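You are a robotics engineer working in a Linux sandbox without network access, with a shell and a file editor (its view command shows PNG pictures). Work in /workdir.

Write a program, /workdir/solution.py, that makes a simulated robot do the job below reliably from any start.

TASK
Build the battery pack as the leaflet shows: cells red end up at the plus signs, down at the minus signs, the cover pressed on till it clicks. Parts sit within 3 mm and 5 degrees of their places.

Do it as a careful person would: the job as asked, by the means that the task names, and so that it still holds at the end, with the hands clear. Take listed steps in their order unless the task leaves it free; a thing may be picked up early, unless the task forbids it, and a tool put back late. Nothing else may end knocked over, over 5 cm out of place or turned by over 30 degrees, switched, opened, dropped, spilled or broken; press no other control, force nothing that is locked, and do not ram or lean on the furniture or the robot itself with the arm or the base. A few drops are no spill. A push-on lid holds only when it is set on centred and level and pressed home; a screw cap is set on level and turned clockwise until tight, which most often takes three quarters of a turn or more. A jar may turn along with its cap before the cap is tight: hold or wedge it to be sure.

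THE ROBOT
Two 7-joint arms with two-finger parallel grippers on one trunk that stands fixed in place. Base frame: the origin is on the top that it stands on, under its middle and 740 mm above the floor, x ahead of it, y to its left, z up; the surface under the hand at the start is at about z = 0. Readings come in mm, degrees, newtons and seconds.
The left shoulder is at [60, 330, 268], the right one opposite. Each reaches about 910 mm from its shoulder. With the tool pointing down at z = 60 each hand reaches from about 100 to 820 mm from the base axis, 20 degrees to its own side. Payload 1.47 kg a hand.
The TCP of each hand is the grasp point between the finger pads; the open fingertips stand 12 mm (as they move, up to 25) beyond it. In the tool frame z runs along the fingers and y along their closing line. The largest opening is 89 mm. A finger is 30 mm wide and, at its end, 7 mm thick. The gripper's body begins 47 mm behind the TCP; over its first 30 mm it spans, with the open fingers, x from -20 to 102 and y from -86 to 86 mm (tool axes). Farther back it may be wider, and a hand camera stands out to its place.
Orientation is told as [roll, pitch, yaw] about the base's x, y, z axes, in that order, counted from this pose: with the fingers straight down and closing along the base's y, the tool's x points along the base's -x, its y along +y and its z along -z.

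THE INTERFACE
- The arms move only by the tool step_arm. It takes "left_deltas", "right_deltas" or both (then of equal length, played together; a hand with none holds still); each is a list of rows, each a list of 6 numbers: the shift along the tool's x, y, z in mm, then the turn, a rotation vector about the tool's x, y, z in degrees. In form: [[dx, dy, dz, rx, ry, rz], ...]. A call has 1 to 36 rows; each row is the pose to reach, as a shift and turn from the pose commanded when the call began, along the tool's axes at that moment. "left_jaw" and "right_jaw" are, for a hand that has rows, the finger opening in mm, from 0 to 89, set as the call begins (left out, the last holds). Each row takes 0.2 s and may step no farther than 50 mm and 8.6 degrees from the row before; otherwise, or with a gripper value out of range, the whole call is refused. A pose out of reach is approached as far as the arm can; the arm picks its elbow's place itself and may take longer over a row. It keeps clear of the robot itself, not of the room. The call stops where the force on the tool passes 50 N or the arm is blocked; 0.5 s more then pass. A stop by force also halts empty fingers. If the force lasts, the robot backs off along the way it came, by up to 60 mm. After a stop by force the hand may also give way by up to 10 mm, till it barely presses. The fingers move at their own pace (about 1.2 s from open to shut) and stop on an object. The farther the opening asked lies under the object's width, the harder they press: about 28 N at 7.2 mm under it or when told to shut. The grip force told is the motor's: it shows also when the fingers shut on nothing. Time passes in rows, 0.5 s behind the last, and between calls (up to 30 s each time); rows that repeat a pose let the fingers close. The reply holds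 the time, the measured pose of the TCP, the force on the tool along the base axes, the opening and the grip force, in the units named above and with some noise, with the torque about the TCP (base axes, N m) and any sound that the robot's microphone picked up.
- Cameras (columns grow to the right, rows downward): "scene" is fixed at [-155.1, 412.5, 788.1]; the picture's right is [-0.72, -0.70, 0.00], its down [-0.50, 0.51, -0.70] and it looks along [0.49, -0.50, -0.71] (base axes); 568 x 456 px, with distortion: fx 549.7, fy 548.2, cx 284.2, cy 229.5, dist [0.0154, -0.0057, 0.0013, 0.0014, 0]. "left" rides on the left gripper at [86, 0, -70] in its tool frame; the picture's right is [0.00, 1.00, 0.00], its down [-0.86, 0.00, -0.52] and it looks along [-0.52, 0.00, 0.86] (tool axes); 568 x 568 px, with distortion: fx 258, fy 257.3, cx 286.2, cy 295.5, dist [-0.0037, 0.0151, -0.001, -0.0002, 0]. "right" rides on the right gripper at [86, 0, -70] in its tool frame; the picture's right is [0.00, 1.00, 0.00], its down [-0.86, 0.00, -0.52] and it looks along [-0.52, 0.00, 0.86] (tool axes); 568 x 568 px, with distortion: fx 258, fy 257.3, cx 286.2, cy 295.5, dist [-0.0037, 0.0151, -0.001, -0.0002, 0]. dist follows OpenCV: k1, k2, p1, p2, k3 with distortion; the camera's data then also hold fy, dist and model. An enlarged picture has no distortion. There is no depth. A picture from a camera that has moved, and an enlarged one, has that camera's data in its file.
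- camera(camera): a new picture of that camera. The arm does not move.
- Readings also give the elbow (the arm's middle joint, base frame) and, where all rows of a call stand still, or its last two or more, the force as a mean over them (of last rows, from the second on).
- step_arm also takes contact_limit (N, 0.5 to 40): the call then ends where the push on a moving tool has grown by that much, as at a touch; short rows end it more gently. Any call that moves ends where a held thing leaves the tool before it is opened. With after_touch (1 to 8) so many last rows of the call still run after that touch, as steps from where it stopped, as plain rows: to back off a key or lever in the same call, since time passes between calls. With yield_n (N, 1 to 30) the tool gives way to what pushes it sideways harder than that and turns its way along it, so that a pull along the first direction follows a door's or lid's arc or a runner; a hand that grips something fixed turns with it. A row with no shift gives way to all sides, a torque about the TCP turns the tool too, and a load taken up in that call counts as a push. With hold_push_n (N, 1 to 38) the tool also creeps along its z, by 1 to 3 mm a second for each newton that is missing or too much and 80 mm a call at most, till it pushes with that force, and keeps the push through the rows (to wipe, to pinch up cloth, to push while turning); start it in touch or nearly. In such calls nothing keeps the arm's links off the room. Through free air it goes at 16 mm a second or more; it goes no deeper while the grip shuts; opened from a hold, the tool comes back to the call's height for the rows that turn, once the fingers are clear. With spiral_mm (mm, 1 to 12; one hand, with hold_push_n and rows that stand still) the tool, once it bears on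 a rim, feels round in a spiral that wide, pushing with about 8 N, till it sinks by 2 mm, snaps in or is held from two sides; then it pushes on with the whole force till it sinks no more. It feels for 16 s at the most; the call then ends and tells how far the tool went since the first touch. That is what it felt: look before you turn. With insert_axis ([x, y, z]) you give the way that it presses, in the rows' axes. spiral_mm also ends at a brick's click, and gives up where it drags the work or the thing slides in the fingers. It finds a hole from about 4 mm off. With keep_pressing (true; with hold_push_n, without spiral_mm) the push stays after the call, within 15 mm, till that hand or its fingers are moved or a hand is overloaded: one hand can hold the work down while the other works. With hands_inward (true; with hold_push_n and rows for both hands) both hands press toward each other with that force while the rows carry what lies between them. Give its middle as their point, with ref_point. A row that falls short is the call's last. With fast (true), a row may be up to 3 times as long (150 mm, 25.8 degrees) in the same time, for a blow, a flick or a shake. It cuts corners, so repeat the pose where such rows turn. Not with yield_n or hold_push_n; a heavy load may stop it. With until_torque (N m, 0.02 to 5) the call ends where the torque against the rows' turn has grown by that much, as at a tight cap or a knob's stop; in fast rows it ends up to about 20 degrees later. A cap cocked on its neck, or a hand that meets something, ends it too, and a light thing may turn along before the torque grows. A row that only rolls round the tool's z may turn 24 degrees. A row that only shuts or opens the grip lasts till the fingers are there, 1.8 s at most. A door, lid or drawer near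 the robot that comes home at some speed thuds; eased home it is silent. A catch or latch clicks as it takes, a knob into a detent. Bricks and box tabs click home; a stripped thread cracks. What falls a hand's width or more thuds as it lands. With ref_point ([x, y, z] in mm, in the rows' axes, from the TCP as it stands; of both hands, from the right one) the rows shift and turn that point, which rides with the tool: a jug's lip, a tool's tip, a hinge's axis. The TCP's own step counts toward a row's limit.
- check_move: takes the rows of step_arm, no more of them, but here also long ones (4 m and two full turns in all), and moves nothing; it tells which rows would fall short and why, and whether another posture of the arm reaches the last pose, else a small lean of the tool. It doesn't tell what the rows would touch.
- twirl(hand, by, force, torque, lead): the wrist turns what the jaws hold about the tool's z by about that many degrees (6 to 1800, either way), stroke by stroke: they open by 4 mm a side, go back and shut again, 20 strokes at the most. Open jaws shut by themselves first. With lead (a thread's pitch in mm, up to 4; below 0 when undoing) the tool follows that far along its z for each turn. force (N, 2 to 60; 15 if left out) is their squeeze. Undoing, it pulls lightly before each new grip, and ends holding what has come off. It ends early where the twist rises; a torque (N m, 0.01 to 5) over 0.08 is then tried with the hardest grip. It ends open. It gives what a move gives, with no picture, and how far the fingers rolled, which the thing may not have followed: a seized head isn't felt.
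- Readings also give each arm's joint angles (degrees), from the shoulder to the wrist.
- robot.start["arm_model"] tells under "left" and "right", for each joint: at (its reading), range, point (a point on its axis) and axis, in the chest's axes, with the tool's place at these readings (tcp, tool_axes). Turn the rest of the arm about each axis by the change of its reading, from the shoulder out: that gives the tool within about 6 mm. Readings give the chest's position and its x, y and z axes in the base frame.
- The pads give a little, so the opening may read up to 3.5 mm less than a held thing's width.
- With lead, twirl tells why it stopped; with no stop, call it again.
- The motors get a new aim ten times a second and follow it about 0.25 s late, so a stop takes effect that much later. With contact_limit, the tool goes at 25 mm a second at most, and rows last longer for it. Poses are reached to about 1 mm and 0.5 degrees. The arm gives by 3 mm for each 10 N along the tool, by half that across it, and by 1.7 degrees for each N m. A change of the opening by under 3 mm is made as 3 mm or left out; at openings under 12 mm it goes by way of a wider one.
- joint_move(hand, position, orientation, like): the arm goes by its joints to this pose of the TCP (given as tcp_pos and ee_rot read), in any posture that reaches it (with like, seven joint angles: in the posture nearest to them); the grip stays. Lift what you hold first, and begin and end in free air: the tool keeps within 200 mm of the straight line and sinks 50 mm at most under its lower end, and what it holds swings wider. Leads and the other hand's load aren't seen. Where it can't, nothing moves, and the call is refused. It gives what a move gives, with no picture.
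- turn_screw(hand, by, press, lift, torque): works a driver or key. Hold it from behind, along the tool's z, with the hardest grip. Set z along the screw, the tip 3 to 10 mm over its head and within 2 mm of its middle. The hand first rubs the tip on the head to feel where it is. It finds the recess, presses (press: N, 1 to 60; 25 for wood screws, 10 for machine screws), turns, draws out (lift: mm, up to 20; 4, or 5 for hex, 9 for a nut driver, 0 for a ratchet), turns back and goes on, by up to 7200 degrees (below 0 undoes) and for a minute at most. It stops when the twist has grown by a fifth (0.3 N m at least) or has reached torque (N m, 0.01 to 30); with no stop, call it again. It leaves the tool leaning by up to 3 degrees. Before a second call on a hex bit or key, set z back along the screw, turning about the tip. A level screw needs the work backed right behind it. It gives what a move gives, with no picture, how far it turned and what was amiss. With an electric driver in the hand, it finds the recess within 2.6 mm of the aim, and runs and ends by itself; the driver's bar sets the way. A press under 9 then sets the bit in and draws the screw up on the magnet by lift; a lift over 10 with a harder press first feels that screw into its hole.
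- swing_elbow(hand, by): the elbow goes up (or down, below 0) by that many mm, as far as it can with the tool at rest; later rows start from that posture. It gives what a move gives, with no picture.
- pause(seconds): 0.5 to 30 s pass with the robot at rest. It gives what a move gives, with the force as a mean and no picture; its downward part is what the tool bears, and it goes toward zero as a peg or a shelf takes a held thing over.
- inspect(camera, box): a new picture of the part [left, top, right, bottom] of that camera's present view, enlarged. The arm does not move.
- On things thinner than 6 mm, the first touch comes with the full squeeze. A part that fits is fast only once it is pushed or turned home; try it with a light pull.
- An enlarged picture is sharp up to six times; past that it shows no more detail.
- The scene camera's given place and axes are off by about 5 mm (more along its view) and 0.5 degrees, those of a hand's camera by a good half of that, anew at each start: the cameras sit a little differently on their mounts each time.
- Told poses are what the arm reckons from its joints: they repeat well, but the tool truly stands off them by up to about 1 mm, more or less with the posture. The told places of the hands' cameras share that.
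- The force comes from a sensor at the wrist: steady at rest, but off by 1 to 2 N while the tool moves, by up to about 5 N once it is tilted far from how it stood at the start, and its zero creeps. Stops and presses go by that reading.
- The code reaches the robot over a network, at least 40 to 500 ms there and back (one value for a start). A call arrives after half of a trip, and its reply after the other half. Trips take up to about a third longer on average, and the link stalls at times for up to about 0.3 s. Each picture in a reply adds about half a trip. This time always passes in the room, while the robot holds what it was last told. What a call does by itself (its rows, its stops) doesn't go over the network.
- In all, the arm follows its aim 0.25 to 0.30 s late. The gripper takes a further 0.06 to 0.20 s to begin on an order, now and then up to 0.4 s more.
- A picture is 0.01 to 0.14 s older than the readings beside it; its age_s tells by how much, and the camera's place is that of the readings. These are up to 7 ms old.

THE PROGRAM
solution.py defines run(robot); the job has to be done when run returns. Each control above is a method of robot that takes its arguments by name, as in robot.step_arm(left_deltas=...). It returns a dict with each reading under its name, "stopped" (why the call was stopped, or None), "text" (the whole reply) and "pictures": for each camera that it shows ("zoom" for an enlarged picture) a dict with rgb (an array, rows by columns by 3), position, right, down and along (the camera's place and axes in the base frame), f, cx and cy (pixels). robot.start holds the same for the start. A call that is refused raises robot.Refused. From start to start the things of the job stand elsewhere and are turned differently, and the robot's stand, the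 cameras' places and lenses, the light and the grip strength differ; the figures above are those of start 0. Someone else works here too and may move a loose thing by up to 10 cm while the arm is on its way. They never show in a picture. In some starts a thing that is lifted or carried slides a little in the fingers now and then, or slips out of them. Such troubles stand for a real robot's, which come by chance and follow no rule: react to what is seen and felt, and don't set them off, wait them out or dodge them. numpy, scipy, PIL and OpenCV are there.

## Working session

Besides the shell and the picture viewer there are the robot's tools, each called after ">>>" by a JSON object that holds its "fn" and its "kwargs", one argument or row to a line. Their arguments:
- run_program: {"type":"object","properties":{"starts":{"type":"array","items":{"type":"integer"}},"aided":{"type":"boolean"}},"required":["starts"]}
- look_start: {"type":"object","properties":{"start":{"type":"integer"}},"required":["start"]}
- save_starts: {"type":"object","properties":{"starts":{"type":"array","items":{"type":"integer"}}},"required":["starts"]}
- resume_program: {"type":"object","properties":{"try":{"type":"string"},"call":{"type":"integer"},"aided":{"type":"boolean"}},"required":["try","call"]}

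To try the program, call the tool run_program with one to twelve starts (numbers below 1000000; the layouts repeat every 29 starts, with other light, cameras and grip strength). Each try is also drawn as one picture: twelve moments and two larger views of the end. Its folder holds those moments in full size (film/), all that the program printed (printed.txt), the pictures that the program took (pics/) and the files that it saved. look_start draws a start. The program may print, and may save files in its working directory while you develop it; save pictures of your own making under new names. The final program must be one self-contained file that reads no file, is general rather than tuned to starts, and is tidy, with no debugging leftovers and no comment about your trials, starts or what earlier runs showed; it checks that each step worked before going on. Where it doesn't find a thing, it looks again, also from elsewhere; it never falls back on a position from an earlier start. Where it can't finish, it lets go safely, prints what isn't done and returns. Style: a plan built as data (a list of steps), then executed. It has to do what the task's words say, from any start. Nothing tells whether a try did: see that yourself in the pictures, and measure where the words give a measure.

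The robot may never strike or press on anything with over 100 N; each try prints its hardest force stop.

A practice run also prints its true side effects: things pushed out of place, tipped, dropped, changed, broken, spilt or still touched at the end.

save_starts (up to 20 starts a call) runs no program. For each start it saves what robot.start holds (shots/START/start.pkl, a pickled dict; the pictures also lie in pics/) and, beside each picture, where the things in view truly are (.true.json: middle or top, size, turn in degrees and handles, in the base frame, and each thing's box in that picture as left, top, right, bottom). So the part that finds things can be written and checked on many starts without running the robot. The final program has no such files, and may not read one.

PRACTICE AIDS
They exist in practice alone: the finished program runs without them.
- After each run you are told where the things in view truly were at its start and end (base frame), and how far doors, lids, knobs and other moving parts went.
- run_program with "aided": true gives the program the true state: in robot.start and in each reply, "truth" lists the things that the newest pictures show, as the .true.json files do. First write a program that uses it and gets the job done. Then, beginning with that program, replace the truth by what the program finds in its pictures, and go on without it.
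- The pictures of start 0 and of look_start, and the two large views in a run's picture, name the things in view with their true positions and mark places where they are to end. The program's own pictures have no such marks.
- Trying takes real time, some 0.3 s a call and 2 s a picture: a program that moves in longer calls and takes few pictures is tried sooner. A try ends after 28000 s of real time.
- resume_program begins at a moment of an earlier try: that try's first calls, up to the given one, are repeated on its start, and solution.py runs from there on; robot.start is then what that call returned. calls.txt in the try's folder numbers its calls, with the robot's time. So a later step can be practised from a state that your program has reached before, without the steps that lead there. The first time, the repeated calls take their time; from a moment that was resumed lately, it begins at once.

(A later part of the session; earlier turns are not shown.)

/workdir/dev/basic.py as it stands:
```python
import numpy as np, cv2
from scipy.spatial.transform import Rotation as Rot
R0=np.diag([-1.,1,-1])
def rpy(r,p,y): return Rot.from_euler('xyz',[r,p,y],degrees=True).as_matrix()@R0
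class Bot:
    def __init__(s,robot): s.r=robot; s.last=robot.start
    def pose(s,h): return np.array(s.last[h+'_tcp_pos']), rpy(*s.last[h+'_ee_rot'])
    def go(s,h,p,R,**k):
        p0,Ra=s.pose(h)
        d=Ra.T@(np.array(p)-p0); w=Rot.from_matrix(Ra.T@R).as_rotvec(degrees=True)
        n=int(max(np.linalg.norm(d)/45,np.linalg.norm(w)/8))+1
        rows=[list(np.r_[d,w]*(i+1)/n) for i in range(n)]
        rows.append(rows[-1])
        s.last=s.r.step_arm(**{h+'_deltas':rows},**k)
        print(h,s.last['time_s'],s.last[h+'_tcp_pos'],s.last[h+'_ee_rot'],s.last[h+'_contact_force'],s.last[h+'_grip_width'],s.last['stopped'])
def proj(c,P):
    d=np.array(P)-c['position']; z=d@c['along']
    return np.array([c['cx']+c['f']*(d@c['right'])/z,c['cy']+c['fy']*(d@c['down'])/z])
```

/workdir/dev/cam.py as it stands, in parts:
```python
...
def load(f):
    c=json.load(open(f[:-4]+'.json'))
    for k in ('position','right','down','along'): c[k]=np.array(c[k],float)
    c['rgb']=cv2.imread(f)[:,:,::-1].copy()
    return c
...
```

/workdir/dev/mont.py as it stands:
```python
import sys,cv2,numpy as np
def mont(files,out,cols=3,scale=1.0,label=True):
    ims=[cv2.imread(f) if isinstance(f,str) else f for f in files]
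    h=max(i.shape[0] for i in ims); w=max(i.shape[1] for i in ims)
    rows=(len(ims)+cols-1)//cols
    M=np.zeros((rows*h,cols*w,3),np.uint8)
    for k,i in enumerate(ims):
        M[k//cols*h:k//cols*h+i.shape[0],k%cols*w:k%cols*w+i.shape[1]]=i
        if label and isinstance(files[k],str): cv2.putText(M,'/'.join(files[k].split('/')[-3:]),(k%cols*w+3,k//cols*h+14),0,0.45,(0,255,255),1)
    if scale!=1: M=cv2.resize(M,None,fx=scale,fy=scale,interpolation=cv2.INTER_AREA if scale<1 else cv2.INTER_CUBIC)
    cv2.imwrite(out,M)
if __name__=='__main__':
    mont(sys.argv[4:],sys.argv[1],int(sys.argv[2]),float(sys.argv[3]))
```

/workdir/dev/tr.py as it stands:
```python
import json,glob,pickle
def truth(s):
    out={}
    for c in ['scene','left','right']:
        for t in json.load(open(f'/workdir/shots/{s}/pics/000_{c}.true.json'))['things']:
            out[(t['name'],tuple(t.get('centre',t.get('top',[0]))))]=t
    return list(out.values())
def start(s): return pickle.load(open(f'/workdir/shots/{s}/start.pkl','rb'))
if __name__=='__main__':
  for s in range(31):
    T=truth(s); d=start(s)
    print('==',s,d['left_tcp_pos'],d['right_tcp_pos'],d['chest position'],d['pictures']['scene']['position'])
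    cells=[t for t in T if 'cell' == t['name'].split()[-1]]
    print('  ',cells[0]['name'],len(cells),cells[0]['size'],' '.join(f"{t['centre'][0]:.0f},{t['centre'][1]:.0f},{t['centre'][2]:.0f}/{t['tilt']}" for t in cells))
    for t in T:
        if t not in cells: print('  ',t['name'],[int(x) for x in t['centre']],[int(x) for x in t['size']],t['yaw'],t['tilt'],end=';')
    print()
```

>>> {"fn": "run_program", "kwargs": {
  "starts": [0],
  "aided": true
}}

```text
start 0: the program ran to its end; ended at 92 s after 44 calls; force stops 0; side effects: none; picture: runs/004_start0/film.png
truly, at the start (base frame, mm): green cell middle [228.0, 193.0, 42.0], turned -143.0 degrees; green cell middle [272.0, 144.0, 44.0], turned -90.0 degrees; green cell middle [272.0, 94.0, 44.0], turned -90.0 degrees; green cell middle [321.0, 219.0, 44.0], turned -90.0 degrees; green cell middle [321.0, 169.0, 44.0], turned -90.0 degrees; green cell middle [322.0, 119.0, 44.0], turned -90.0 degrees; green cell middle [322.0, 69.0, 44.0], turned -90.0 degrees; green cell middle [371.0, 194.0, 44.0], turned -90.0 degrees; green cell middle [372.0, 144.0, 44.0], turned -90.0 degrees; green cell middle [372.0, 94.0, 44.0], turned -90.0 degrees; blue circuit board middle [445.0, 145.0, 37.0], turned -90.0 degrees; white cell spacer middle [327.0, -467.0, 22.0], turned -91.0 degrees; yellow contact plate middle [405.0, -469.0, 19.0], turned -91.0 degrees; red pack cover middle [232.0, -411.0, 26.0], turned -120.0 degrees; battery leaflet middle [604.0, -138.0, 133.0], turned -88.0 degrees; cell housing middle [349.0, -150.0, 53.0], turned -90.0 degrees
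truly, at the end (base frame, mm): green cell middle [228.0, 193.0, 42.0], turned -143.0 degrees; green cell middle [272.0, 144.0, 44.0], turned -90.0 degrees; green cell middle [272.0, 94.0, 44.0], turned -90.0 degrees; green cell middle [321.0, 219.0, 44.0], turned -90.0 degrees; green cell middle [321.0, 169.0, 44.0], turned -90.0 degrees; green cell middle [322.0, 119.0, 44.0], turned -90.0 degrees; green cell middle [322.0, 69.0, 44.0], turned -90.0 degrees; green cell middle [371.0, 194.0, 44.0], turned -90.0 degrees; green cell middle [372.0, 144.0, 44.0], turned -90.0 degrees; green cell middle [372.0, 94.0, 44.0], turned -90.0 degrees; blue circuit board middle [445.0, 145.0, 37.0], turned -90.0 degrees; white cell spacer middle [327.0, -467.0, 22.0], turned -91.0 degrees; yellow contact plate middle [405.0, -469.0, 19.0], turned -91.0 degrees; red pack cover middle [232.0, -411.0, 26.0], turned -120.0 degrees; cell board middle [352.0, 144.0, 15.0], turned -90.0 degrees; cell housing middle [349.0, -150.0, 53.0], turned -90.0 degrees
egrees; no clear posture reaches the last pose from here)', 'left hand would fall short': 'row 2, 3 (row 2: joint 2, 7 at its end (1 is at the shoulder); short by 2.0 mm and 62.0 degrees; no clear posture reaches the last pose from here)', 'truth': [{'name': 'green cell', 'centre': [228.0, 193.0, 42.0], 'size': [18.0, 18.0, 65.0], 'yaw': -143.0, 'tilt': 0, 'foot_top_z': [9.0, 74.0]}, {'name': 'green cell', 'centre': [272.0, 144.0, 44.0], 'size': [18.0, 18.0, 65.0], 'yaw': -90.0, 'tilt': 180, 'foot_top_z': [11.0, 76.0]}, {'name': 'green cell', 'centre': [272.0, 94.0, 44.0], 'size': [18.0, 18.0, 65.0], 'yaw': -90.0, 'tilt': 0, 'foot_top_z': [11.0, 76.0]}, {'name': 'green cell', 'centre': [321.0, 219.0, 44.0], 'size': [18.0, 18.0, 65.0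], 'yaw': -90.0, 'tilt': 180, 'foot_top_z': [11.0, 76.0]}, {'name': 'green cell', 'centre': [321.0, 169.0, 44.0], 'size': [18.0, 18.0, 65.0], 'yaw': -90.0, 'tilt': 0, 'foot_top_z': [11.0, 76.0]}, {'name': 'green cell', 'centre': [322.0, 119.0, 44.0], 'size': [18.0, 18.0, 65.0], 'yaw': -90.0, 'tilt': 180, 'foot_top_z': [11.0, 76.0]}, {'name': 'green cell', 'centre': [322.0, 69.0, 44.0], 'size': [18.0, 18.0, 65.0], 'yaw': -90.0, 'tilt': 0, 'foot_top_z': [11.0, 76.0]}, {'name': 'green cell', 'centre': [371.0, 194.0, 44.0], 'size': [18.0, 18.0, 65.0], 'yaw': -90.0, 'tilt': 0, 'foot_top_z': [11.0, 76.0]}, {'name': 'green cell', 'centre': [372.0, 144.0, 44.0], 'size': [18.0, 18.0, 65.0], 'yaw': -90.0, 'tilt': 180, 'foot_top_z': [11.0, 76.0]}, {'name': 'green cell', 'centre': [372.0, 94.0, 44.0], 'size': [18.0, 18.0, 65.0], 'yaw': -90.0, 'tilt': 0, 'foot_top_z': [11.0, 76.0]}, {'name': 'blue circuit board', 'centre': [445.0, 145.0, 37.0], 'size': [80.0, 4.0, 55.0], 'yaw': -90.0, 'tilt': 0, 'foot_top_z': [9.0, 64.0]}, {'name': 'white cell spacer', 'centre': [327.0, -467.0, 22.0], 'size': [110.0, 44.0, 9.0], 'yaw': -91.0, 'tilt': 0, 'foot_top_z': [17.0, 26.0]}, {'name': 'yellow contact plate', 'centre': [405.0, -469.0, 19.0], 'size': [128.0, 36.0, 4.0], 'yaw': -91.0, 'tilt': 0, 'foot_top_z': [17.0, 21.0]}, {'name': 'red pack cover', 'centre': [232.0, -411.0, 26.0], 'size': [134.0, 58.0, 33.0], 'yaw': -120.0, 'tilt': 0, 'foot_top_z': [9.0, 42.0]}, {'name': 'cell board', 'centre': [352.0, 144.0, 15.0], 'size': [210.0, 250.0, 29.0], 'yaw': -90.0, 'tilt': 0, 'foot_top_z': [0.0, 29.0]}, {'name': 'cell housing', 'centre': [349.0, -150.0, 53.0], 'size': [134.0, 66.0, 77.0], 'yaw': -90.0, 'tilt': 0, 'foot_top_z': [14.0, 91.0]}], 'pictures': {}}
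```

```bash
cd /workdir; cut -c1-400 runs/004_start0/printed.txt | grep -v '^right_\|^left_'; cd dev; python3 - <<'E'
import cv2,glob
from mont import mont
fs=sorted(glob.glob('/workdir/runs/004_start0/pics/*zoom*.png'))
mont([cv2.rotate(cv2.imread(f),cv2.ROTATE_180) for f in fs],'/workdir/view/a.png',4,0.85)
E
```

```text
left 1.6 [329.4, 59.6, 299.7] [0.2, 0.2, 0.2] [0.1, 0.4, 0.1] 30.2 None
right 4.8 [355.3, -198.8, 302.7] [11.1, -42.2, 61.5] [0.0, 0.1, 0.1] 88.9 None
left 6.2 [330.3, 59.5, 299.9] [-0.2, -0.2, -0.3] [0.1, 0.2, 0.2] 30.2 None
left 13.1 [329.6, 60.0, 299.6] [-0.1, -0.2, 90.0] [-0.1, -0.1, -0.1] 30.2 None
left 18.4 [330.0, 60.7, 300.5] [0.2, 0.0, 89.9] [0.1, 0.3, 0.1] 88.9 None
left 23.5 [330.5, 60.0, 299.6] [-0.1, 0.3, 90.3] [0.2, 0.2, 0.0] 0.0 None
right 30.2 [329.7, -299.2, 289.7] [0.0, 0.1, 0.0] [0.1, 0.4, -0.1] 88.9 None
left 33.8 [330.0, 59.8, 299.7] [0.0, -0.1, -0.1] [-0.3, 0.2, 0.3] 0.0 None
left 36.7 [349.3, 380.4, 301.2] [0.0, 0.2, 0.0] [0.0, 0.0, 0.1] 0.0 None
left 39.1 [350.8, 380.1, 34.5] [0.0, 0.2, 0.0] [0.0, 0.1, 0.5] 0.0 None
0 [351.0, 380.0, 24.3] [0.0, 0.1, 0.6] stopped in row 13 (left hand): the force on the tool changed by as much as was asked; the commanded pose now lies on the row's line, as far along as the tool got
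left 46.0 [349.3, 379.6, 34.4] [0.0, 0.1, -0.1] [0.2, 0.5, 0.2] 18.0 None
18 [349.4, 379.8, 25.3] [0.1, 0.0, 0.5] stopped in row 12 (left hand): the force on the tool changed by as much as was asked; the commanded pose now lies on the row's line, as far along as the tool got
left 52.6 [350.7, 379.7, 35.2] [0.4, -0.2, -0.1] [-0.2, 0.2, 0.1] 29.9 None
30 [350.4, 380.2, 25.1] [0.4, 0.0, 1.0] stopped in row 12 (left hand): the force on the tool changed by as much as was asked; the commanded pose now lies on the row's line, as far along as the tool got
left 59.3 [350.0, 380.4, 35.1] [-0.4, -0.2, 0.5] [0.1, 0.2, 0.2] 44.6 None
45 [350.0, 380.1, 23.8] [0.3, 0.5, 0.5] stopped in row 14 (left hand): the force on the tool changed by as much as was asked; the commanded pose now lies on the row's line, as far along as the tool got
left 66.3 [349.9, 379.9, 34.6] [0.0, 0.1, -0.1] [0.1, 0.3, 0.2] 60.1 None
60 [350.2, 380.1, 21.0] [0.0, 0.5, 0.8] stopped in row 16 (left hand): the force on the tool changed by as much as was asked; the commanded pose now lies on the row's line, as far along as the tool got
left 73.8 [349.8, 380.0, 35.5] [0.0, 0.1, -0.1] [0.3, 0.4, -0.1] 75.2 None
75 [350.0, 380.2, 17.3] [0.1, 0.6, 1.3] stopped in row 20 (left hand): the force on the tool changed by as much as was asked; the commanded pose now lies on the row's line, as far along as the tool got
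left 82.0 [349.4, 379.5, 34.7] [0.0, 0.0, -0.1] [0.1, 0.3, -0.2] 88.9 None
89 [349.7, 379.3, 12.4] [0.5, 0.1, 1.1] stopped in row 25 (left hand): the force on the tool changed by as much as was asked; the commanded pose now lies on the row's line, as far along as the tool got
time_s: 89.9
left joints allow a turn about the tool's z of: [30.0, -360.0]
chest position: [0.1, -0.0, 267.8]
chest axes: [[1.0, 0.0, 0.0], [0.0, 1.0, 0.0], [0.0, 0.0, 1.0]]
stopped in row 25 (left hand): the force on the tool changed by as much as was asked; the commanded pose now lies on the row's line, as far along as the tool got
left 91.5 [349.3, 380.7, 100.1] [0.0, -0.1, 0.0] [0.2, 0.3, 0.4] 88.9 None
{'stopped': None, 'text': 'left hand would fall short: row 2, 3 (row 2: joint 2, 7 at its end (1 is at the shoulder); short by 2.0 mm and 62.0 degrees; no clear posture reaches the last pose from here)', 'left hand would fall short': 'row 2, 3 (row 2: joint 2, 7 at its end (1 is at the shoulder); short by 2.0 mm and 62.0 degrees; no clear posture reaches the last pose from here)', 'truth': [{'name
```

View /workdir/view/a.png

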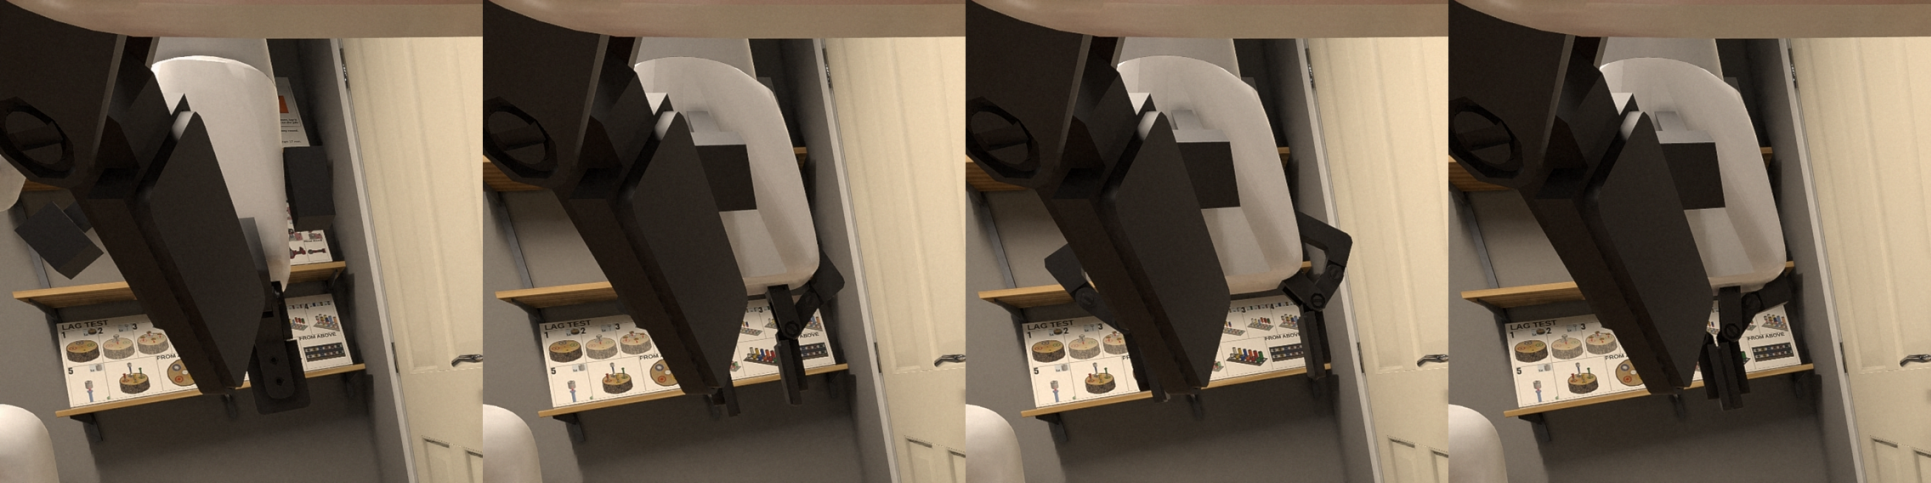

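View /workdir/runs/004_start0/film.png

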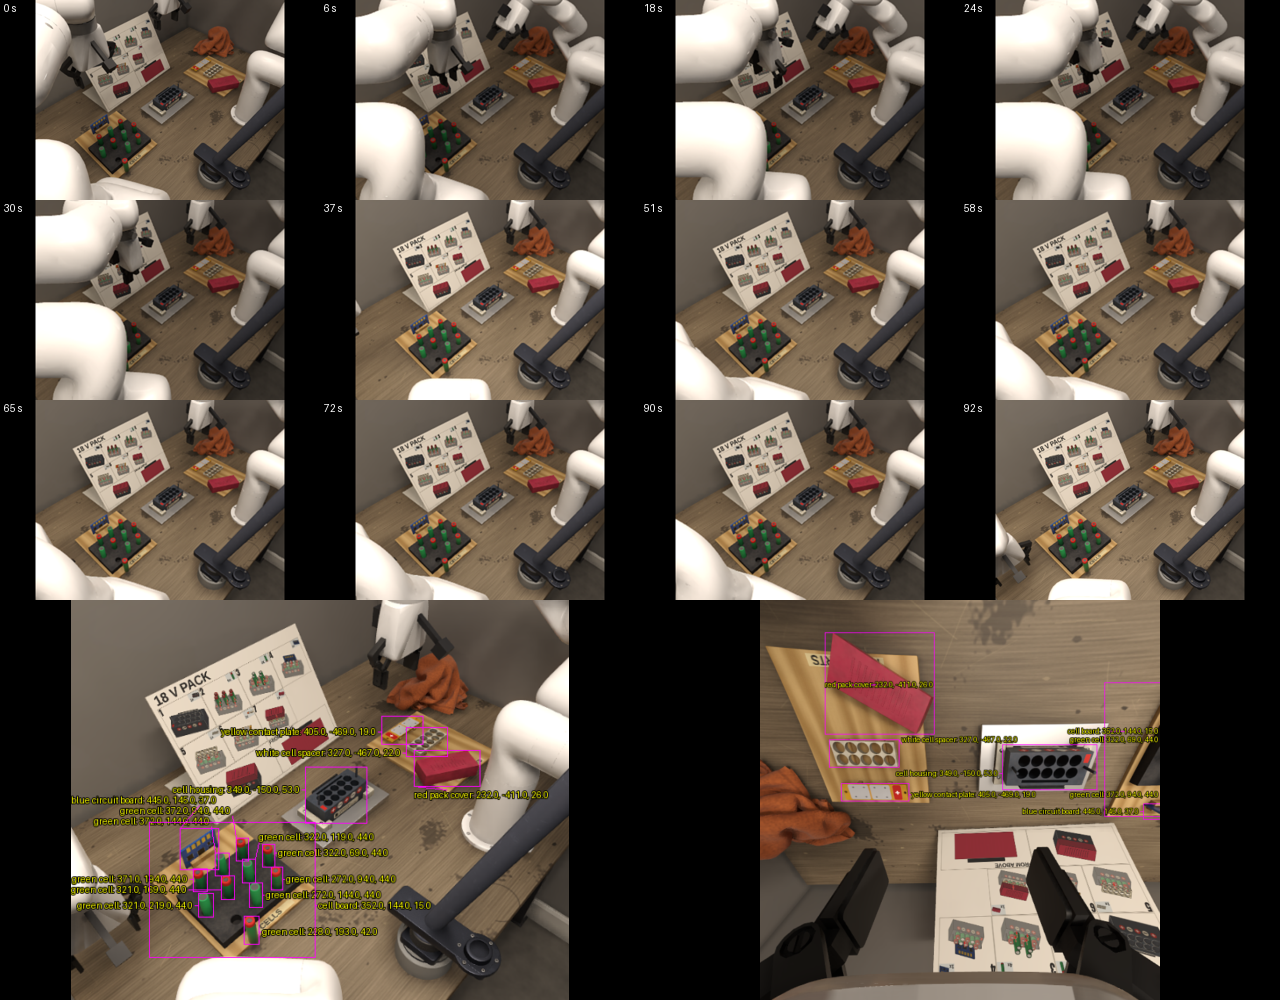

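```bash
cd /workdir; cp dev/basic.py solution.py; cat >> solution.py <<'E'
def frame(z,x):
    z=np.array(z,float);z/=np.linalg.norm(z);x=np.array(x,float);x-=z*(x@z);x/=np.linalg.norm(x)
    return np.stack([x,np.cross(z,x),z],1)
def run(robot):
    b=Bot(robot)
    b.go('right',[330,-330,290],rpy(0,0,0))
    b.go('left',[345,-100,170],rpy(0,0,0),left_jaw=18)
    cmd=np.zeros(3)
    for d in [(0,0,0)]*3+[(0.3,0,0)]*4+[(-0.3,0,0)]*4+[(0,0.3,0)]*4+[(0,-0.3,0)]*4+[(0,0,5)]*3+[(0,0,-5)]*3+[(10,0,0),(-10,0,0),(0,10,0),(0,-10,0),(0,0,0)]:
        r=robot.step_arm(left_deltas=[list(d)+[0,0,0]]*2); cmd+=np.array(d)*[-1,1,-1]
        print(d,np.round(np.array(r['left_tcp_pos'])-cmd-[345,-100,170],1),r['left_ee_rot'],r['time_s'])
    b.last=r
    b.go('left',[330,150,260],rpy(0,0,0))
    C=np.array([320,0,220.])
    zl=np.array([0,-1,-1])/2**.5; zr=np.array([0,1,-1])/2**.5
    b.go('left',[330,150,260],rpy(0,0,90))
    b.go('left',C-16*zl,frame(zl,-zr)); print(b.last['left_joint angles'])
    b.go('right',C-100*zr,frame(zr,[-1,0,0]),right_jaw=36); print(b.last['right_joint angles'])
    for k in (70,55,48):
        b.go('right',C-k*zr,frame(zr,[-1,0,0])); print(C-k*zr)
    robot.camera(camera='right');robot.camera(camera='scene')
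    b.go('right',C-150*zr,frame(zr,[-1,0,0]))
    b.go('left',[330,150,260],rpy(0,0,90))
    b.go('left',[330,150,260],rpy(0,0,180))
    b.go('left',[330,150,260],rpy(0,0,270))
    b.go('left',C-16*zl,frame(zl,zr)); print(b.last['left_joint angles'])
    for k in (70,55,48):
        b.go('right',C-k*zr,frame(zr,[-1,0,0])); print(C-k*zr)
    robot.camera(camera='right');robot.camera(camera='scene')
E
```

```text
(no output)
```

>>> {"fn": "run_program", "kwargs": {
  "starts": [0],
  "aided": true
}}

```text
start 0: the program ran to its end; ended at 82 s after 51 calls; force stops 0; side effects: none; picture: runs/005_start0/film.png
truly, at the start (base frame, mm): green cell middle [228.0, 193.0, 42.0], turned -143.0 degrees; green cell middle [272.0, 144.0, 44.0], turned -90.0 degrees; green cell middle [272.0, 94.0, 44.0], turned -90.0 degrees; green cell middle [321.0, 219.0, 44.0], turned -90.0 degrees; green cell middle [321.0, 169.0, 44.0], turned -90.0 degrees; green cell middle [322.0, 119.0, 44.0], turned -90.0 degrees; green cell middle [322.0, 69.0, 44.0], turned -90.0 degrees; green cell middle [371.0, 194.0, 44.0], turned -90.0 degrees; green cell middle [372.0, 144.0, 44.0], turned -90.0 degrees; green cell middle [372.0, 94.0, 44.0], turned -90.0 degrees; blue circuit board middle [445.0, 145.0, 37.0], turned -90.0 degrees; white cell spacer middle [327.0, -467.0, 22.0], turned -91.0 degrees; yellow contact plate middle [405.0, -469.0, 19.0], turned -91.0 degrees; red pack cover middle [232.0, -411.0, 26.0], turned -120.0 degrees; battery leaflet middle [604.0, -138.0, 133.0], turned -88.0 degrees; cell housing middle [349.0, -150.0, 53.0], turned -90.0 degrees
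truly, at the end (base frame, mm): green cell middle [228.0, 193.0, 42.0], turned -143.0 degrees; green cell middle [272.0, 144.0, 44.0], turned -90.0 degrees; green cell middle [272.0, 94.0, 44.0], turned -90.0 degrees; green cell middle [321.0, 219.0, 44.0], turned -90.0 degrees; green cell middle [321.0, 169.0, 44.0], turned -90.0 degrees; green cell middle [322.0, 119.0, 44.0], turned -90.0 degrees; green cell middle [322.0, 69.0, 44.0], turned -90.0 degrees; green cell middle [371.0, 194.0, 44.0], turned -90.0 degrees; green cell middle [372.0, 144.0, 44.0], turned -90.0 degrees; green cell middle [372.0, 94.0, 44.0], turned -90.0 degrees; blue circuit board middle [445.0, 145.0, 37.0], turned -90.0 degrees; white cell spacer middle [327.0, -467.0, 22.0], turned -91.0 degrees; yellow contact plate middle [405.0, -469.0, 19.0], turned -91.0 degrees; red pack cover middle [232.0, -411.0, 26.0], turned -120.0 degrees; cell housing middle [349.0, -150.0, 53.0], turned -90.0 degrees; cell board middle [352.0, 144.0, 15.0], turned -90.0 degrees
3 -0.6] [0.3, 0.1, 0.1] 19.7
(0, 0.3, 0) [-0.2  0.  -0.6] [0.2, 0.1, 0.1] 21.1
(0, 0.3, 0) [-0.2 -0.3 -0.6] [0.3, 0.1, 0.1] 22.5
(0, 0.3, 0) [ 0.1 -0.3 -0.6] [0.3, 0.1, 0.1] 24.1
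(0, 0.3, 0) [ 0.6 -0.2 -0.5] [0.3, 0.1, 0.1] 25.4
(0, -0.3, 0) [ 0.6  0.1 -0.5] [0.2, 0.1, 0.1] 26.8
(0, -0.3, 0) [ 0.6  0.4 -0.5] [0.3, 0.1, 0.1] 28.2
(0, -0.3, 0) [-0.1  0.  -0.6] [0.3, 0.1, 0.1] 29.6
(0, -0.3, 0) [ 0.   0.3 -0.5] [0.3, 0.1, 0.1] 31.0
(0, 0, 5) [ 0.1 -0.3  0. ] [0.2, 0.1, 0.1] 32.4
(0, 0, 5) [ 0.  -0.2  0. ] [0.3, 0.1, 0.1] 33.8
(0, 0, 5) [ 0.1 -0.2  0.1] [0.3, 0.1, 0.1] 35.2
(0, 0, -5) [-0.1  0.   0.3] [0.2, 0.1, 0.1] 36.6
(0, 0, -5) [ 0.  -0.1 -0.1] [0.2, 0.1, 0.1] 37.9
(0, 0, -5) [-0.4  0.2  0. ] [0.2, 0.1, 0.1] 39.4
(10, 0, 0) [ 0.4 -0.2 -0.1] [0.2, 0.1, 0.1] 40.8
(-10, 0, 0) [0.4 0.1 0. ] [0.3, 0.1, 0.1] 42.2
(0, 10, 0) [ 0.1  0.1 -0.1] [0.2, 0.1, 0.1] 43.5
(0, -10, 0) [ 0.2  0.2 -0.2] [0.3, 0.1, 0.1] 45.0
(0, 0, 0) [ 0.2  0.3 -0.2] [0.2, 0.1, 0.1] 46.3
left 48.7 [329.7, 150.2, 259.0] [-0.2, -0.1, -0.1] [0.2, 0.2, 0.4] 18.4 None
left 52.3 [330.3, 150.0, 259.9] [0.1, -0.1, 89.9] [0.2, 0.3, 0.1] 18.4 None
left 54.7 [320.8, 11.2, 231.5] [0.3, 45.0, 90.2] [0.3, 0.2, 0.2] 18.4 None
[69.1, -30.6, -27.8, 155.2, 43.7, 27.8, -83.9]
right 57.0 [320.0, -71.0, 291.3] [44.8, -0.2, 0.1] [0.0, 0.3, 0.0] 36.0 None
[90.6, -70.0, -55.2, 154.2, -30.3, 44.6, -119.8]
right 58.5 [320.1, -49.5, 268.7] [45.3, 0.1, 0.0] [0.1, 0.1, 0.1] 36.0 None
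[320.         -49.49747468 269.49747468]
right 59.9 [320.4, -38.7, 258.7] [44.9, -0.2, 0.0] [0.1, 0.1, 0.1] 36.0 None
[320.         -38.89087297 258.89087297]
right 61.3 [320.0, -33.7, 254.4] [45.0, 0.2, 0.0] [-0.3, 0.3, -0.1] 36.0 None
[320.        -33.9411255 253.9411255]
right 64.5 [318.9, -106.3, 325.9] [45.0, 0.1, 0.0] [0.0, 0.4, 0.2] 36.0 None
left 66.8 [328.8, 150.4, 260.2] [-0.2, 0.2, 90.2] [0.3, 0.2, 0.1] 18.4 None
left 70.5 [330.6, 150.1, 260.2] [-0.1, 0.1, 179.8] [0.2, 0.3, 0.6] 18.4 None
left 74.1 [330.0, 149.4, 259.8] [-0.1, 0.0, -89.8] [0.5, 0.3, 0.3] 18.4 None
left 76.5 [319.6, 11.9, 230.9] [0.2, -44.8, -90.1] [0.1, 0.1, 0.4] 18.4 None
[22.7, -27.3, 14.5, 152.4, 67.0, 44.8, 80.6]
right 78.1 [320.6, -50.1, 269.2] [45.0, 0.0, -0.2] [-0.1, 0.2, 0.1] 36.0 None
[320.         -49.49747468 269.49747468]
right 79.5 [320.4, -38.8, 259.2] [45.0, 0.0, -0.3] [0.0, 0.4, 0.0] 36.0 None
[320.         -38.89087297 258.89087297]
right 80.9 [320.3, -33.9, 254.0] [45.0, 0.0, 0.2] [-0.2, 0.4, 0.0] 36.0 None
[320.        -33.9411255 253.9411255]
```

```bash
cd /workdir; head -40 runs/005_start0/printed.txt; python3 dev/mont.py view/a.png 4 0.85 $(ls runs/005_start0/pics/*.png | tail -4)
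```

```text
right 1.8 [329.2, -329.9, 290.1] [0.0, 0.0, 0.0] [0.1, -0.1, -0.2] 88.9 None
left 4.4 [344.6, -99.9, 169.8] [0.3, 0.1, 0.1] [0.1, 0.1, 0.1] 18.4 None
(0, 0, 0) [-0.3  0.2 -0.2] [0.2, 0.1, 0.1] 5.8
(0, 0, 0) [-0.3  0.2 -0.2] [0.2, 0.1, 0.1] 7.2
(0, 0, 0) [-0.3  0.2 -0.2] [0.2, 0.1, 0.1] 8.6
(0.3, 0, 0) [ 0.   0.2 -0.2] [0.3, 0.1, 0.1] 10.0
(0.3, 0, 0) [ 0.3  0.2 -0.2] [0.3, 0.1, 0.1] 11.4
(0.3, 0, 0) [ 0.5  0.2 -0.2] [0.3, 0.1, 0.1] 12.8
(0.3, 0, 0) [-0.6  0.2 -0.3] [0.2, 0.1, 0.1] 14.2
(-0.3, 0, 0) [-0.9  0.2 -0.4] [0.2, 0.1, 0.1] 15.5
(-0.3, 0, 0) [-0.3 -0.6 -0.6] [0.3, 0.1, 0.1] 16.9
(-0.3, 0, 0) [ 0.1  0.3 -0.5] [0.2, 0.1, 0.1] 18.4
(-0.3, 0, 0) [-0.2  0.3 -0.6] [0.3, 0.1, 0.1] 19.7
(0, 0.3, 0) [-0.2  0.  -0.6] [0.2, 0.1, 0.1] 21.1
(0, 0.3, 0) [-0.2 -0.3 -0.6] [0.3, 0.1, 0.1] 22.5
(0, 0.3, 0) [ 0.1 -0.3 -0.6] [0.3, 0.1, 0.1] 24.1
(0, 0.3, 0) [ 0.6 -0.2 -0.5] [0.3, 0.1, 0.1] 25.4
(0, -0.3, 0) [ 0.6  0.1 -0.5] [0.2, 0.1, 0.1] 26.8
(0, -0.3, 0) [ 0.6  0.4 -0.5] [0.3, 0.1, 0.1] 28.2
(0, -0.3, 0) [-0.1  0.  -0.6] [0.3, 0.1, 0.1] 29.6
(0, -0.3, 0) [ 0.   0.3 -0.5] [0.3, 0.1, 0.1] 31.0
(0, 0, 5) [ 0.1 -0.3  0. ] [0.2, 0.1, 0.1] 32.4
(0, 0, 5) [ 0.  -0.2  0. ] [0.3, 0.1, 0.1] 33.8
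(0, 0, 5) [ 0.1 -0.2  0.1] [0.3, 0.1, 0.1] 35.2
(0, 0, -5) [-0.1  0.   0.3] [0.2, 0.1, 0.1] 36.6
(0, 0, -5) [ 0.  -0.1 -0.1] [0.2, 0.1, 0.1] 37.9
(0, 0, -5) [-0.4  0.2  0. ] [0.2, 0.1, 0.1] 39.4
(10, 0, 0) [ 0.4 -0.2 -0.1] [0.2, 0.1, 0.1] 40.8
(-10, 0, 0) [0.4 0.1 0. ] [0.3, 0.1, 0.1] 42.2
(0, 10, 0) [ 0.1  0.1 -0.1] [0.2, 0.1, 0.1] 43.5
(0, -10, 0) [ 0.2  0.2 -0.2] [0.3, 0.1, 0.1] 45.0
(0, 0, 0) [ 0.2  0.3 -0.2] [0.2, 0.1, 0.1] 46.3
left 48.7 [329.7, 150.2, 259.0] [-0.2, -0.1, -0.1] [0.2, 0.2, 0.4] 18.4 None
left 52.3 [330.3, 150.0, 259.9] [0.1, -0.1, 89.9] [0.2, 0.3, 0.1] 18.4 None
left 54.7 [320.8, 11.2, 231.5] [0.3, 45.0, 90.2] [0.3, 0.2, 0.2] 18.4 None
[69.1, -30.6, -27.8, 155.2, 43.7, 27.8, -83.9]
right 57.0 [320.0, -71.0, 291.3] [44.8, -0.2, 0.1] [0.0, 0.3, 0.0] 36.0 None
[90.6, -70.0, -55.2, 154.2, -30.3, 44.6, -119.8]
right 58.5 [320.1, -49.5, 268.7] [45.3, 0.1, 0.0] [0.1, 0.1, 0.1] 36.0 None
[320.         -49.49747468 269.49747468]
```

View /workdir/view/a.png

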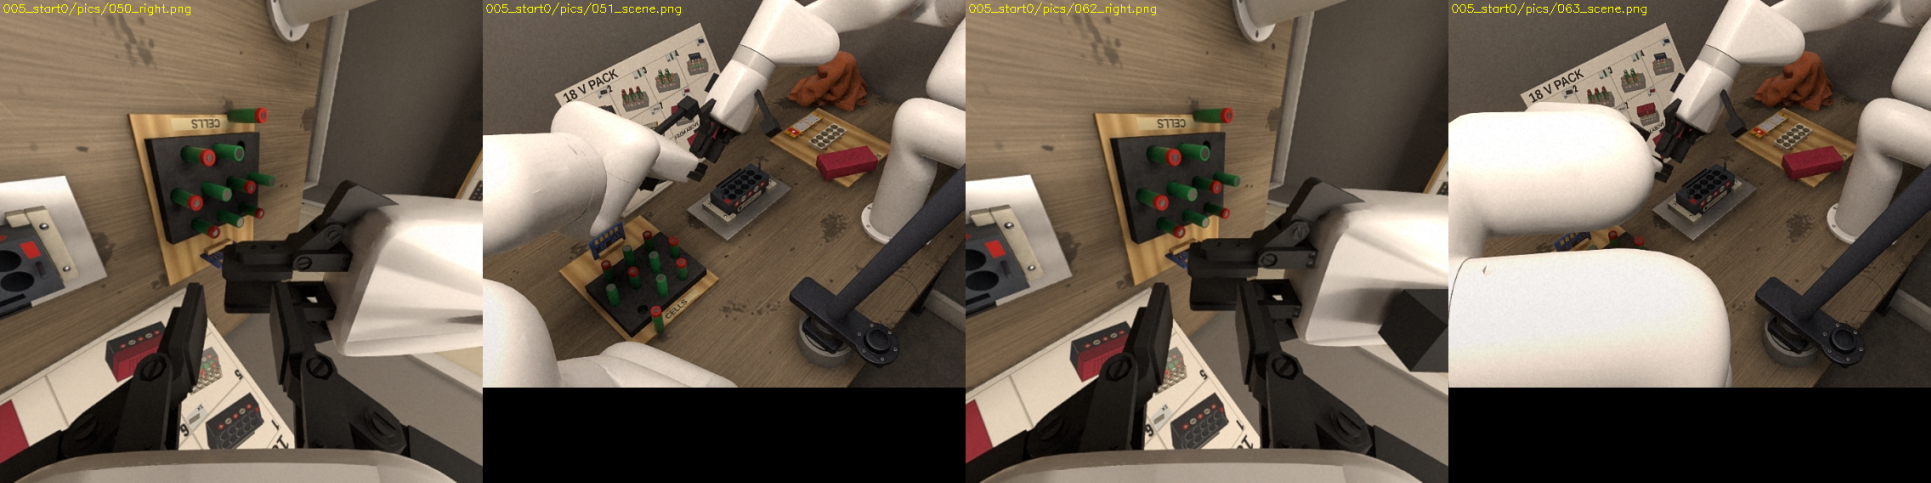

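```bash
cd /workdir/dev; python3 - <<'E'
from cam import *
from tr import *
from basic import rpy
np.set_printoptions(precision=4,suppress=True,linewidth=150)
for f in sorted(glob.glob('/workdir/runs/003_start0/pics/*.png'))[3:9]:
    c=load(f); print(c['position'],c['right'],c['along'],c['f'],c['cx'],c['cy'])
for s in range(0,12):
    d=start(s)
    for h in ('left','right'):
        c=d['pictures'][h]; R=rpy(*d[h+'_ee_rot'])
        print(s,h,np.round(R.T@(c['position']-d[h+'_tcp_pos']),1),R.T@c['along'],c['f'],c['fy'],c['cx'],c['cy'],c['dist'][:2],c['rgb'].shape[:2])
from mont import mont
mont([f'/workdir/shots/{s}/pics/000_right.png' for s in range(1,29)],'/workdir/view/a.png',7,0.48)
E
```

```text
[ 291.5 -138.8  327.9] [-0.0022  1.      0.0015] [ 0.8306  0.0027 -0.5569] 258.0 286.2 295.5
[ 291.5 -138.8  327.9] [-0.0022  1.      0.0014] [ 0.8306  0.0025 -0.5569] 1326.9 845.0 -38.6
[ 291.5 -138.8  327.8] [-0.0022  1.      0.0013] [ 0.8306  0.0025 -0.5569] 1327.9 845.4 296.5
[ 291.5 -138.8  327.9] [-0.0022  1.      0.0013] [ 0.8306  0.0025 -0.5569] 1329.8 845.8 626.7
[ 291.5 -138.8  327.9] [-0.0022  1.      0.0013] [ 0.8306  0.0025 -0.5569] 1325.9 480.4 -38.6
[ 291.5 -138.8  327.9] [-0.0022  1.      0.0013] [ 0.8306  0.0025 -0.5569] 1327.9 480.6 296.5
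0 left [ 85.4  -0.3 -70. ] [-0.5176  0.0015  0.8557] 258.0 257.3 286.2 295.5 [-0.0037  0.0151] (568, 568)
0 right [ 86.7  -0.6 -70.2] [-0.5185  0.0005  0.8551] 258.0 257.3 286.2 295.5 [-0.0037  0.0151] (568, 568)
1 left [ 85.7  -1.  -70.3] [-0.5165 -0.0015  0.8562] 258.0 257.3 286.2 295.5 [-0.0037  0.0151] (568, 568)
1 right [ 87.1  -0.3 -70.3] [-0.5162 -0.003   0.8565] 258.0 257.3 286.2 295.5 [-0.0037  0.0151] (568, 568)
2 left [ 86.2   0.9 -70.1] [-0.5165 -0.0028  0.8563] 258.0 257.3 286.2 295.5 [-0.0037  0.0151] (568, 568)
2 right [ 85.3  -0.1 -70.2] [-0.5163 -0.0026  0.8564] 258.0 257.3 286.2 295.5 [-0.0037  0.0151] (568, 568)
3 left [ 86.3   0.8 -70.1] [-0.5187  0.001   0.855 ] 258.0 257.3 286.2 295.5 [-0.0037  0.0151] (568, 568)
3 right [ 85.7  -0.2 -70. ] [-0.5187 -0.0004  0.855 ] 258.0 257.3 286.2 295.5 [-0.0037  0.0151] (568, 568)
4 left [ 86.9   0.6 -70.3] [-0.5155 -0.0012  0.8569] 258.0 257.3 286.2 295.5 [-0.0037  0.0151] (568, 568)
4 right [ 85.7   0.  -70.2] [-0.5166 -0.0011  0.8562] 258.0 257.3 286.2 295.5 [-0.0037  0.0151] (568, 568)
5 left [ 87.3   0.1 -69.9] [-0.5172  0.0011  0.8558] 258.0 257.3 286.2 295.5 [-0.0037  0.0151] (568, 568)
5 right [ 85.7   0.8 -70.1] [-0.517   0.0011  0.856 ] 258.0 257.3 286.2 295.5 [-0.0037  0.0151] (568, 568)
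6 left [ 85.2   0.2 -70.1] [-0.5177  0.0026  0.8556] 258.0 257.3 286.2 295.5 [-0.0037  0.0151] (568, 568)
6 right [ 86.2  -0.9 -70.1] [-0.5169  0.0016  0.8561] 258.0 257.3 286.2 295.5 [-0.0037  0.0151] (568, 568)
7 left [ 85.5  -0.2 -69.6] [-0.5168  0.0014  0.8561] 258.0 257.3 286.2 295.5 [-0.0037  0.0151] (568, 568)
7 right [ 86.4  -0.7 -70.2] [-0.5162  0.0018  0.8565] 258.0 257.3 286.2 295.5 [-0.0037  0.0151] (568, 568)
8 left [ 86.5   0.6 -70.2] [-0.518  -0.0003  0.8554] 258.0 257.3 286.2 295.5 [-0.0037  0.0151] (568, 568)
8 right [ 85.5  -0.2 -69.9] [-0.5179 -0.0002  0.8554] 258.0 257.3 286.2 295.5 [-0.0037  0.0151] (568, 568)
9 left [ 85.5  -0.3 -70. ] [-0.5175  0.0011  0.8557] 258.0 257.3 286.2 295.5 [-0.0037  0.0151] (568, 568)
9 right [ 86.7  -0.6 -70.1] [-0.5168  0.0014  0.8561] 258.0 257.3 286.2 295.5 [-0.0037  0.0151] (568, 568)
10 left [ 87.4   0.5 -70.3] [-0.5162 -0.0015  0.8565] 258.0 257.3 286.2 295.5 [-0.0037  0.0151] (568, 568)
10 right [ 85.7   1.  -70.2] [-0.5163 -0.0012  0.8564] 258.0 257.3 286.2 295.5 [-0.0037  0.0151] (568, 568)
11 left [ 85.5   0.8 -70. ] [-0.5163 -0.0005  0.8564] 258.0 257.3 286.2 295.5 [-0.0037  0.0151] (568, 568)
11 right [ 85.7  -0.4 -70. ] [-0.5171  0.0003  0.8559] 258.0 257.3 286.2 295.5 [-0.0037  0.0151] (568, 568)
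```

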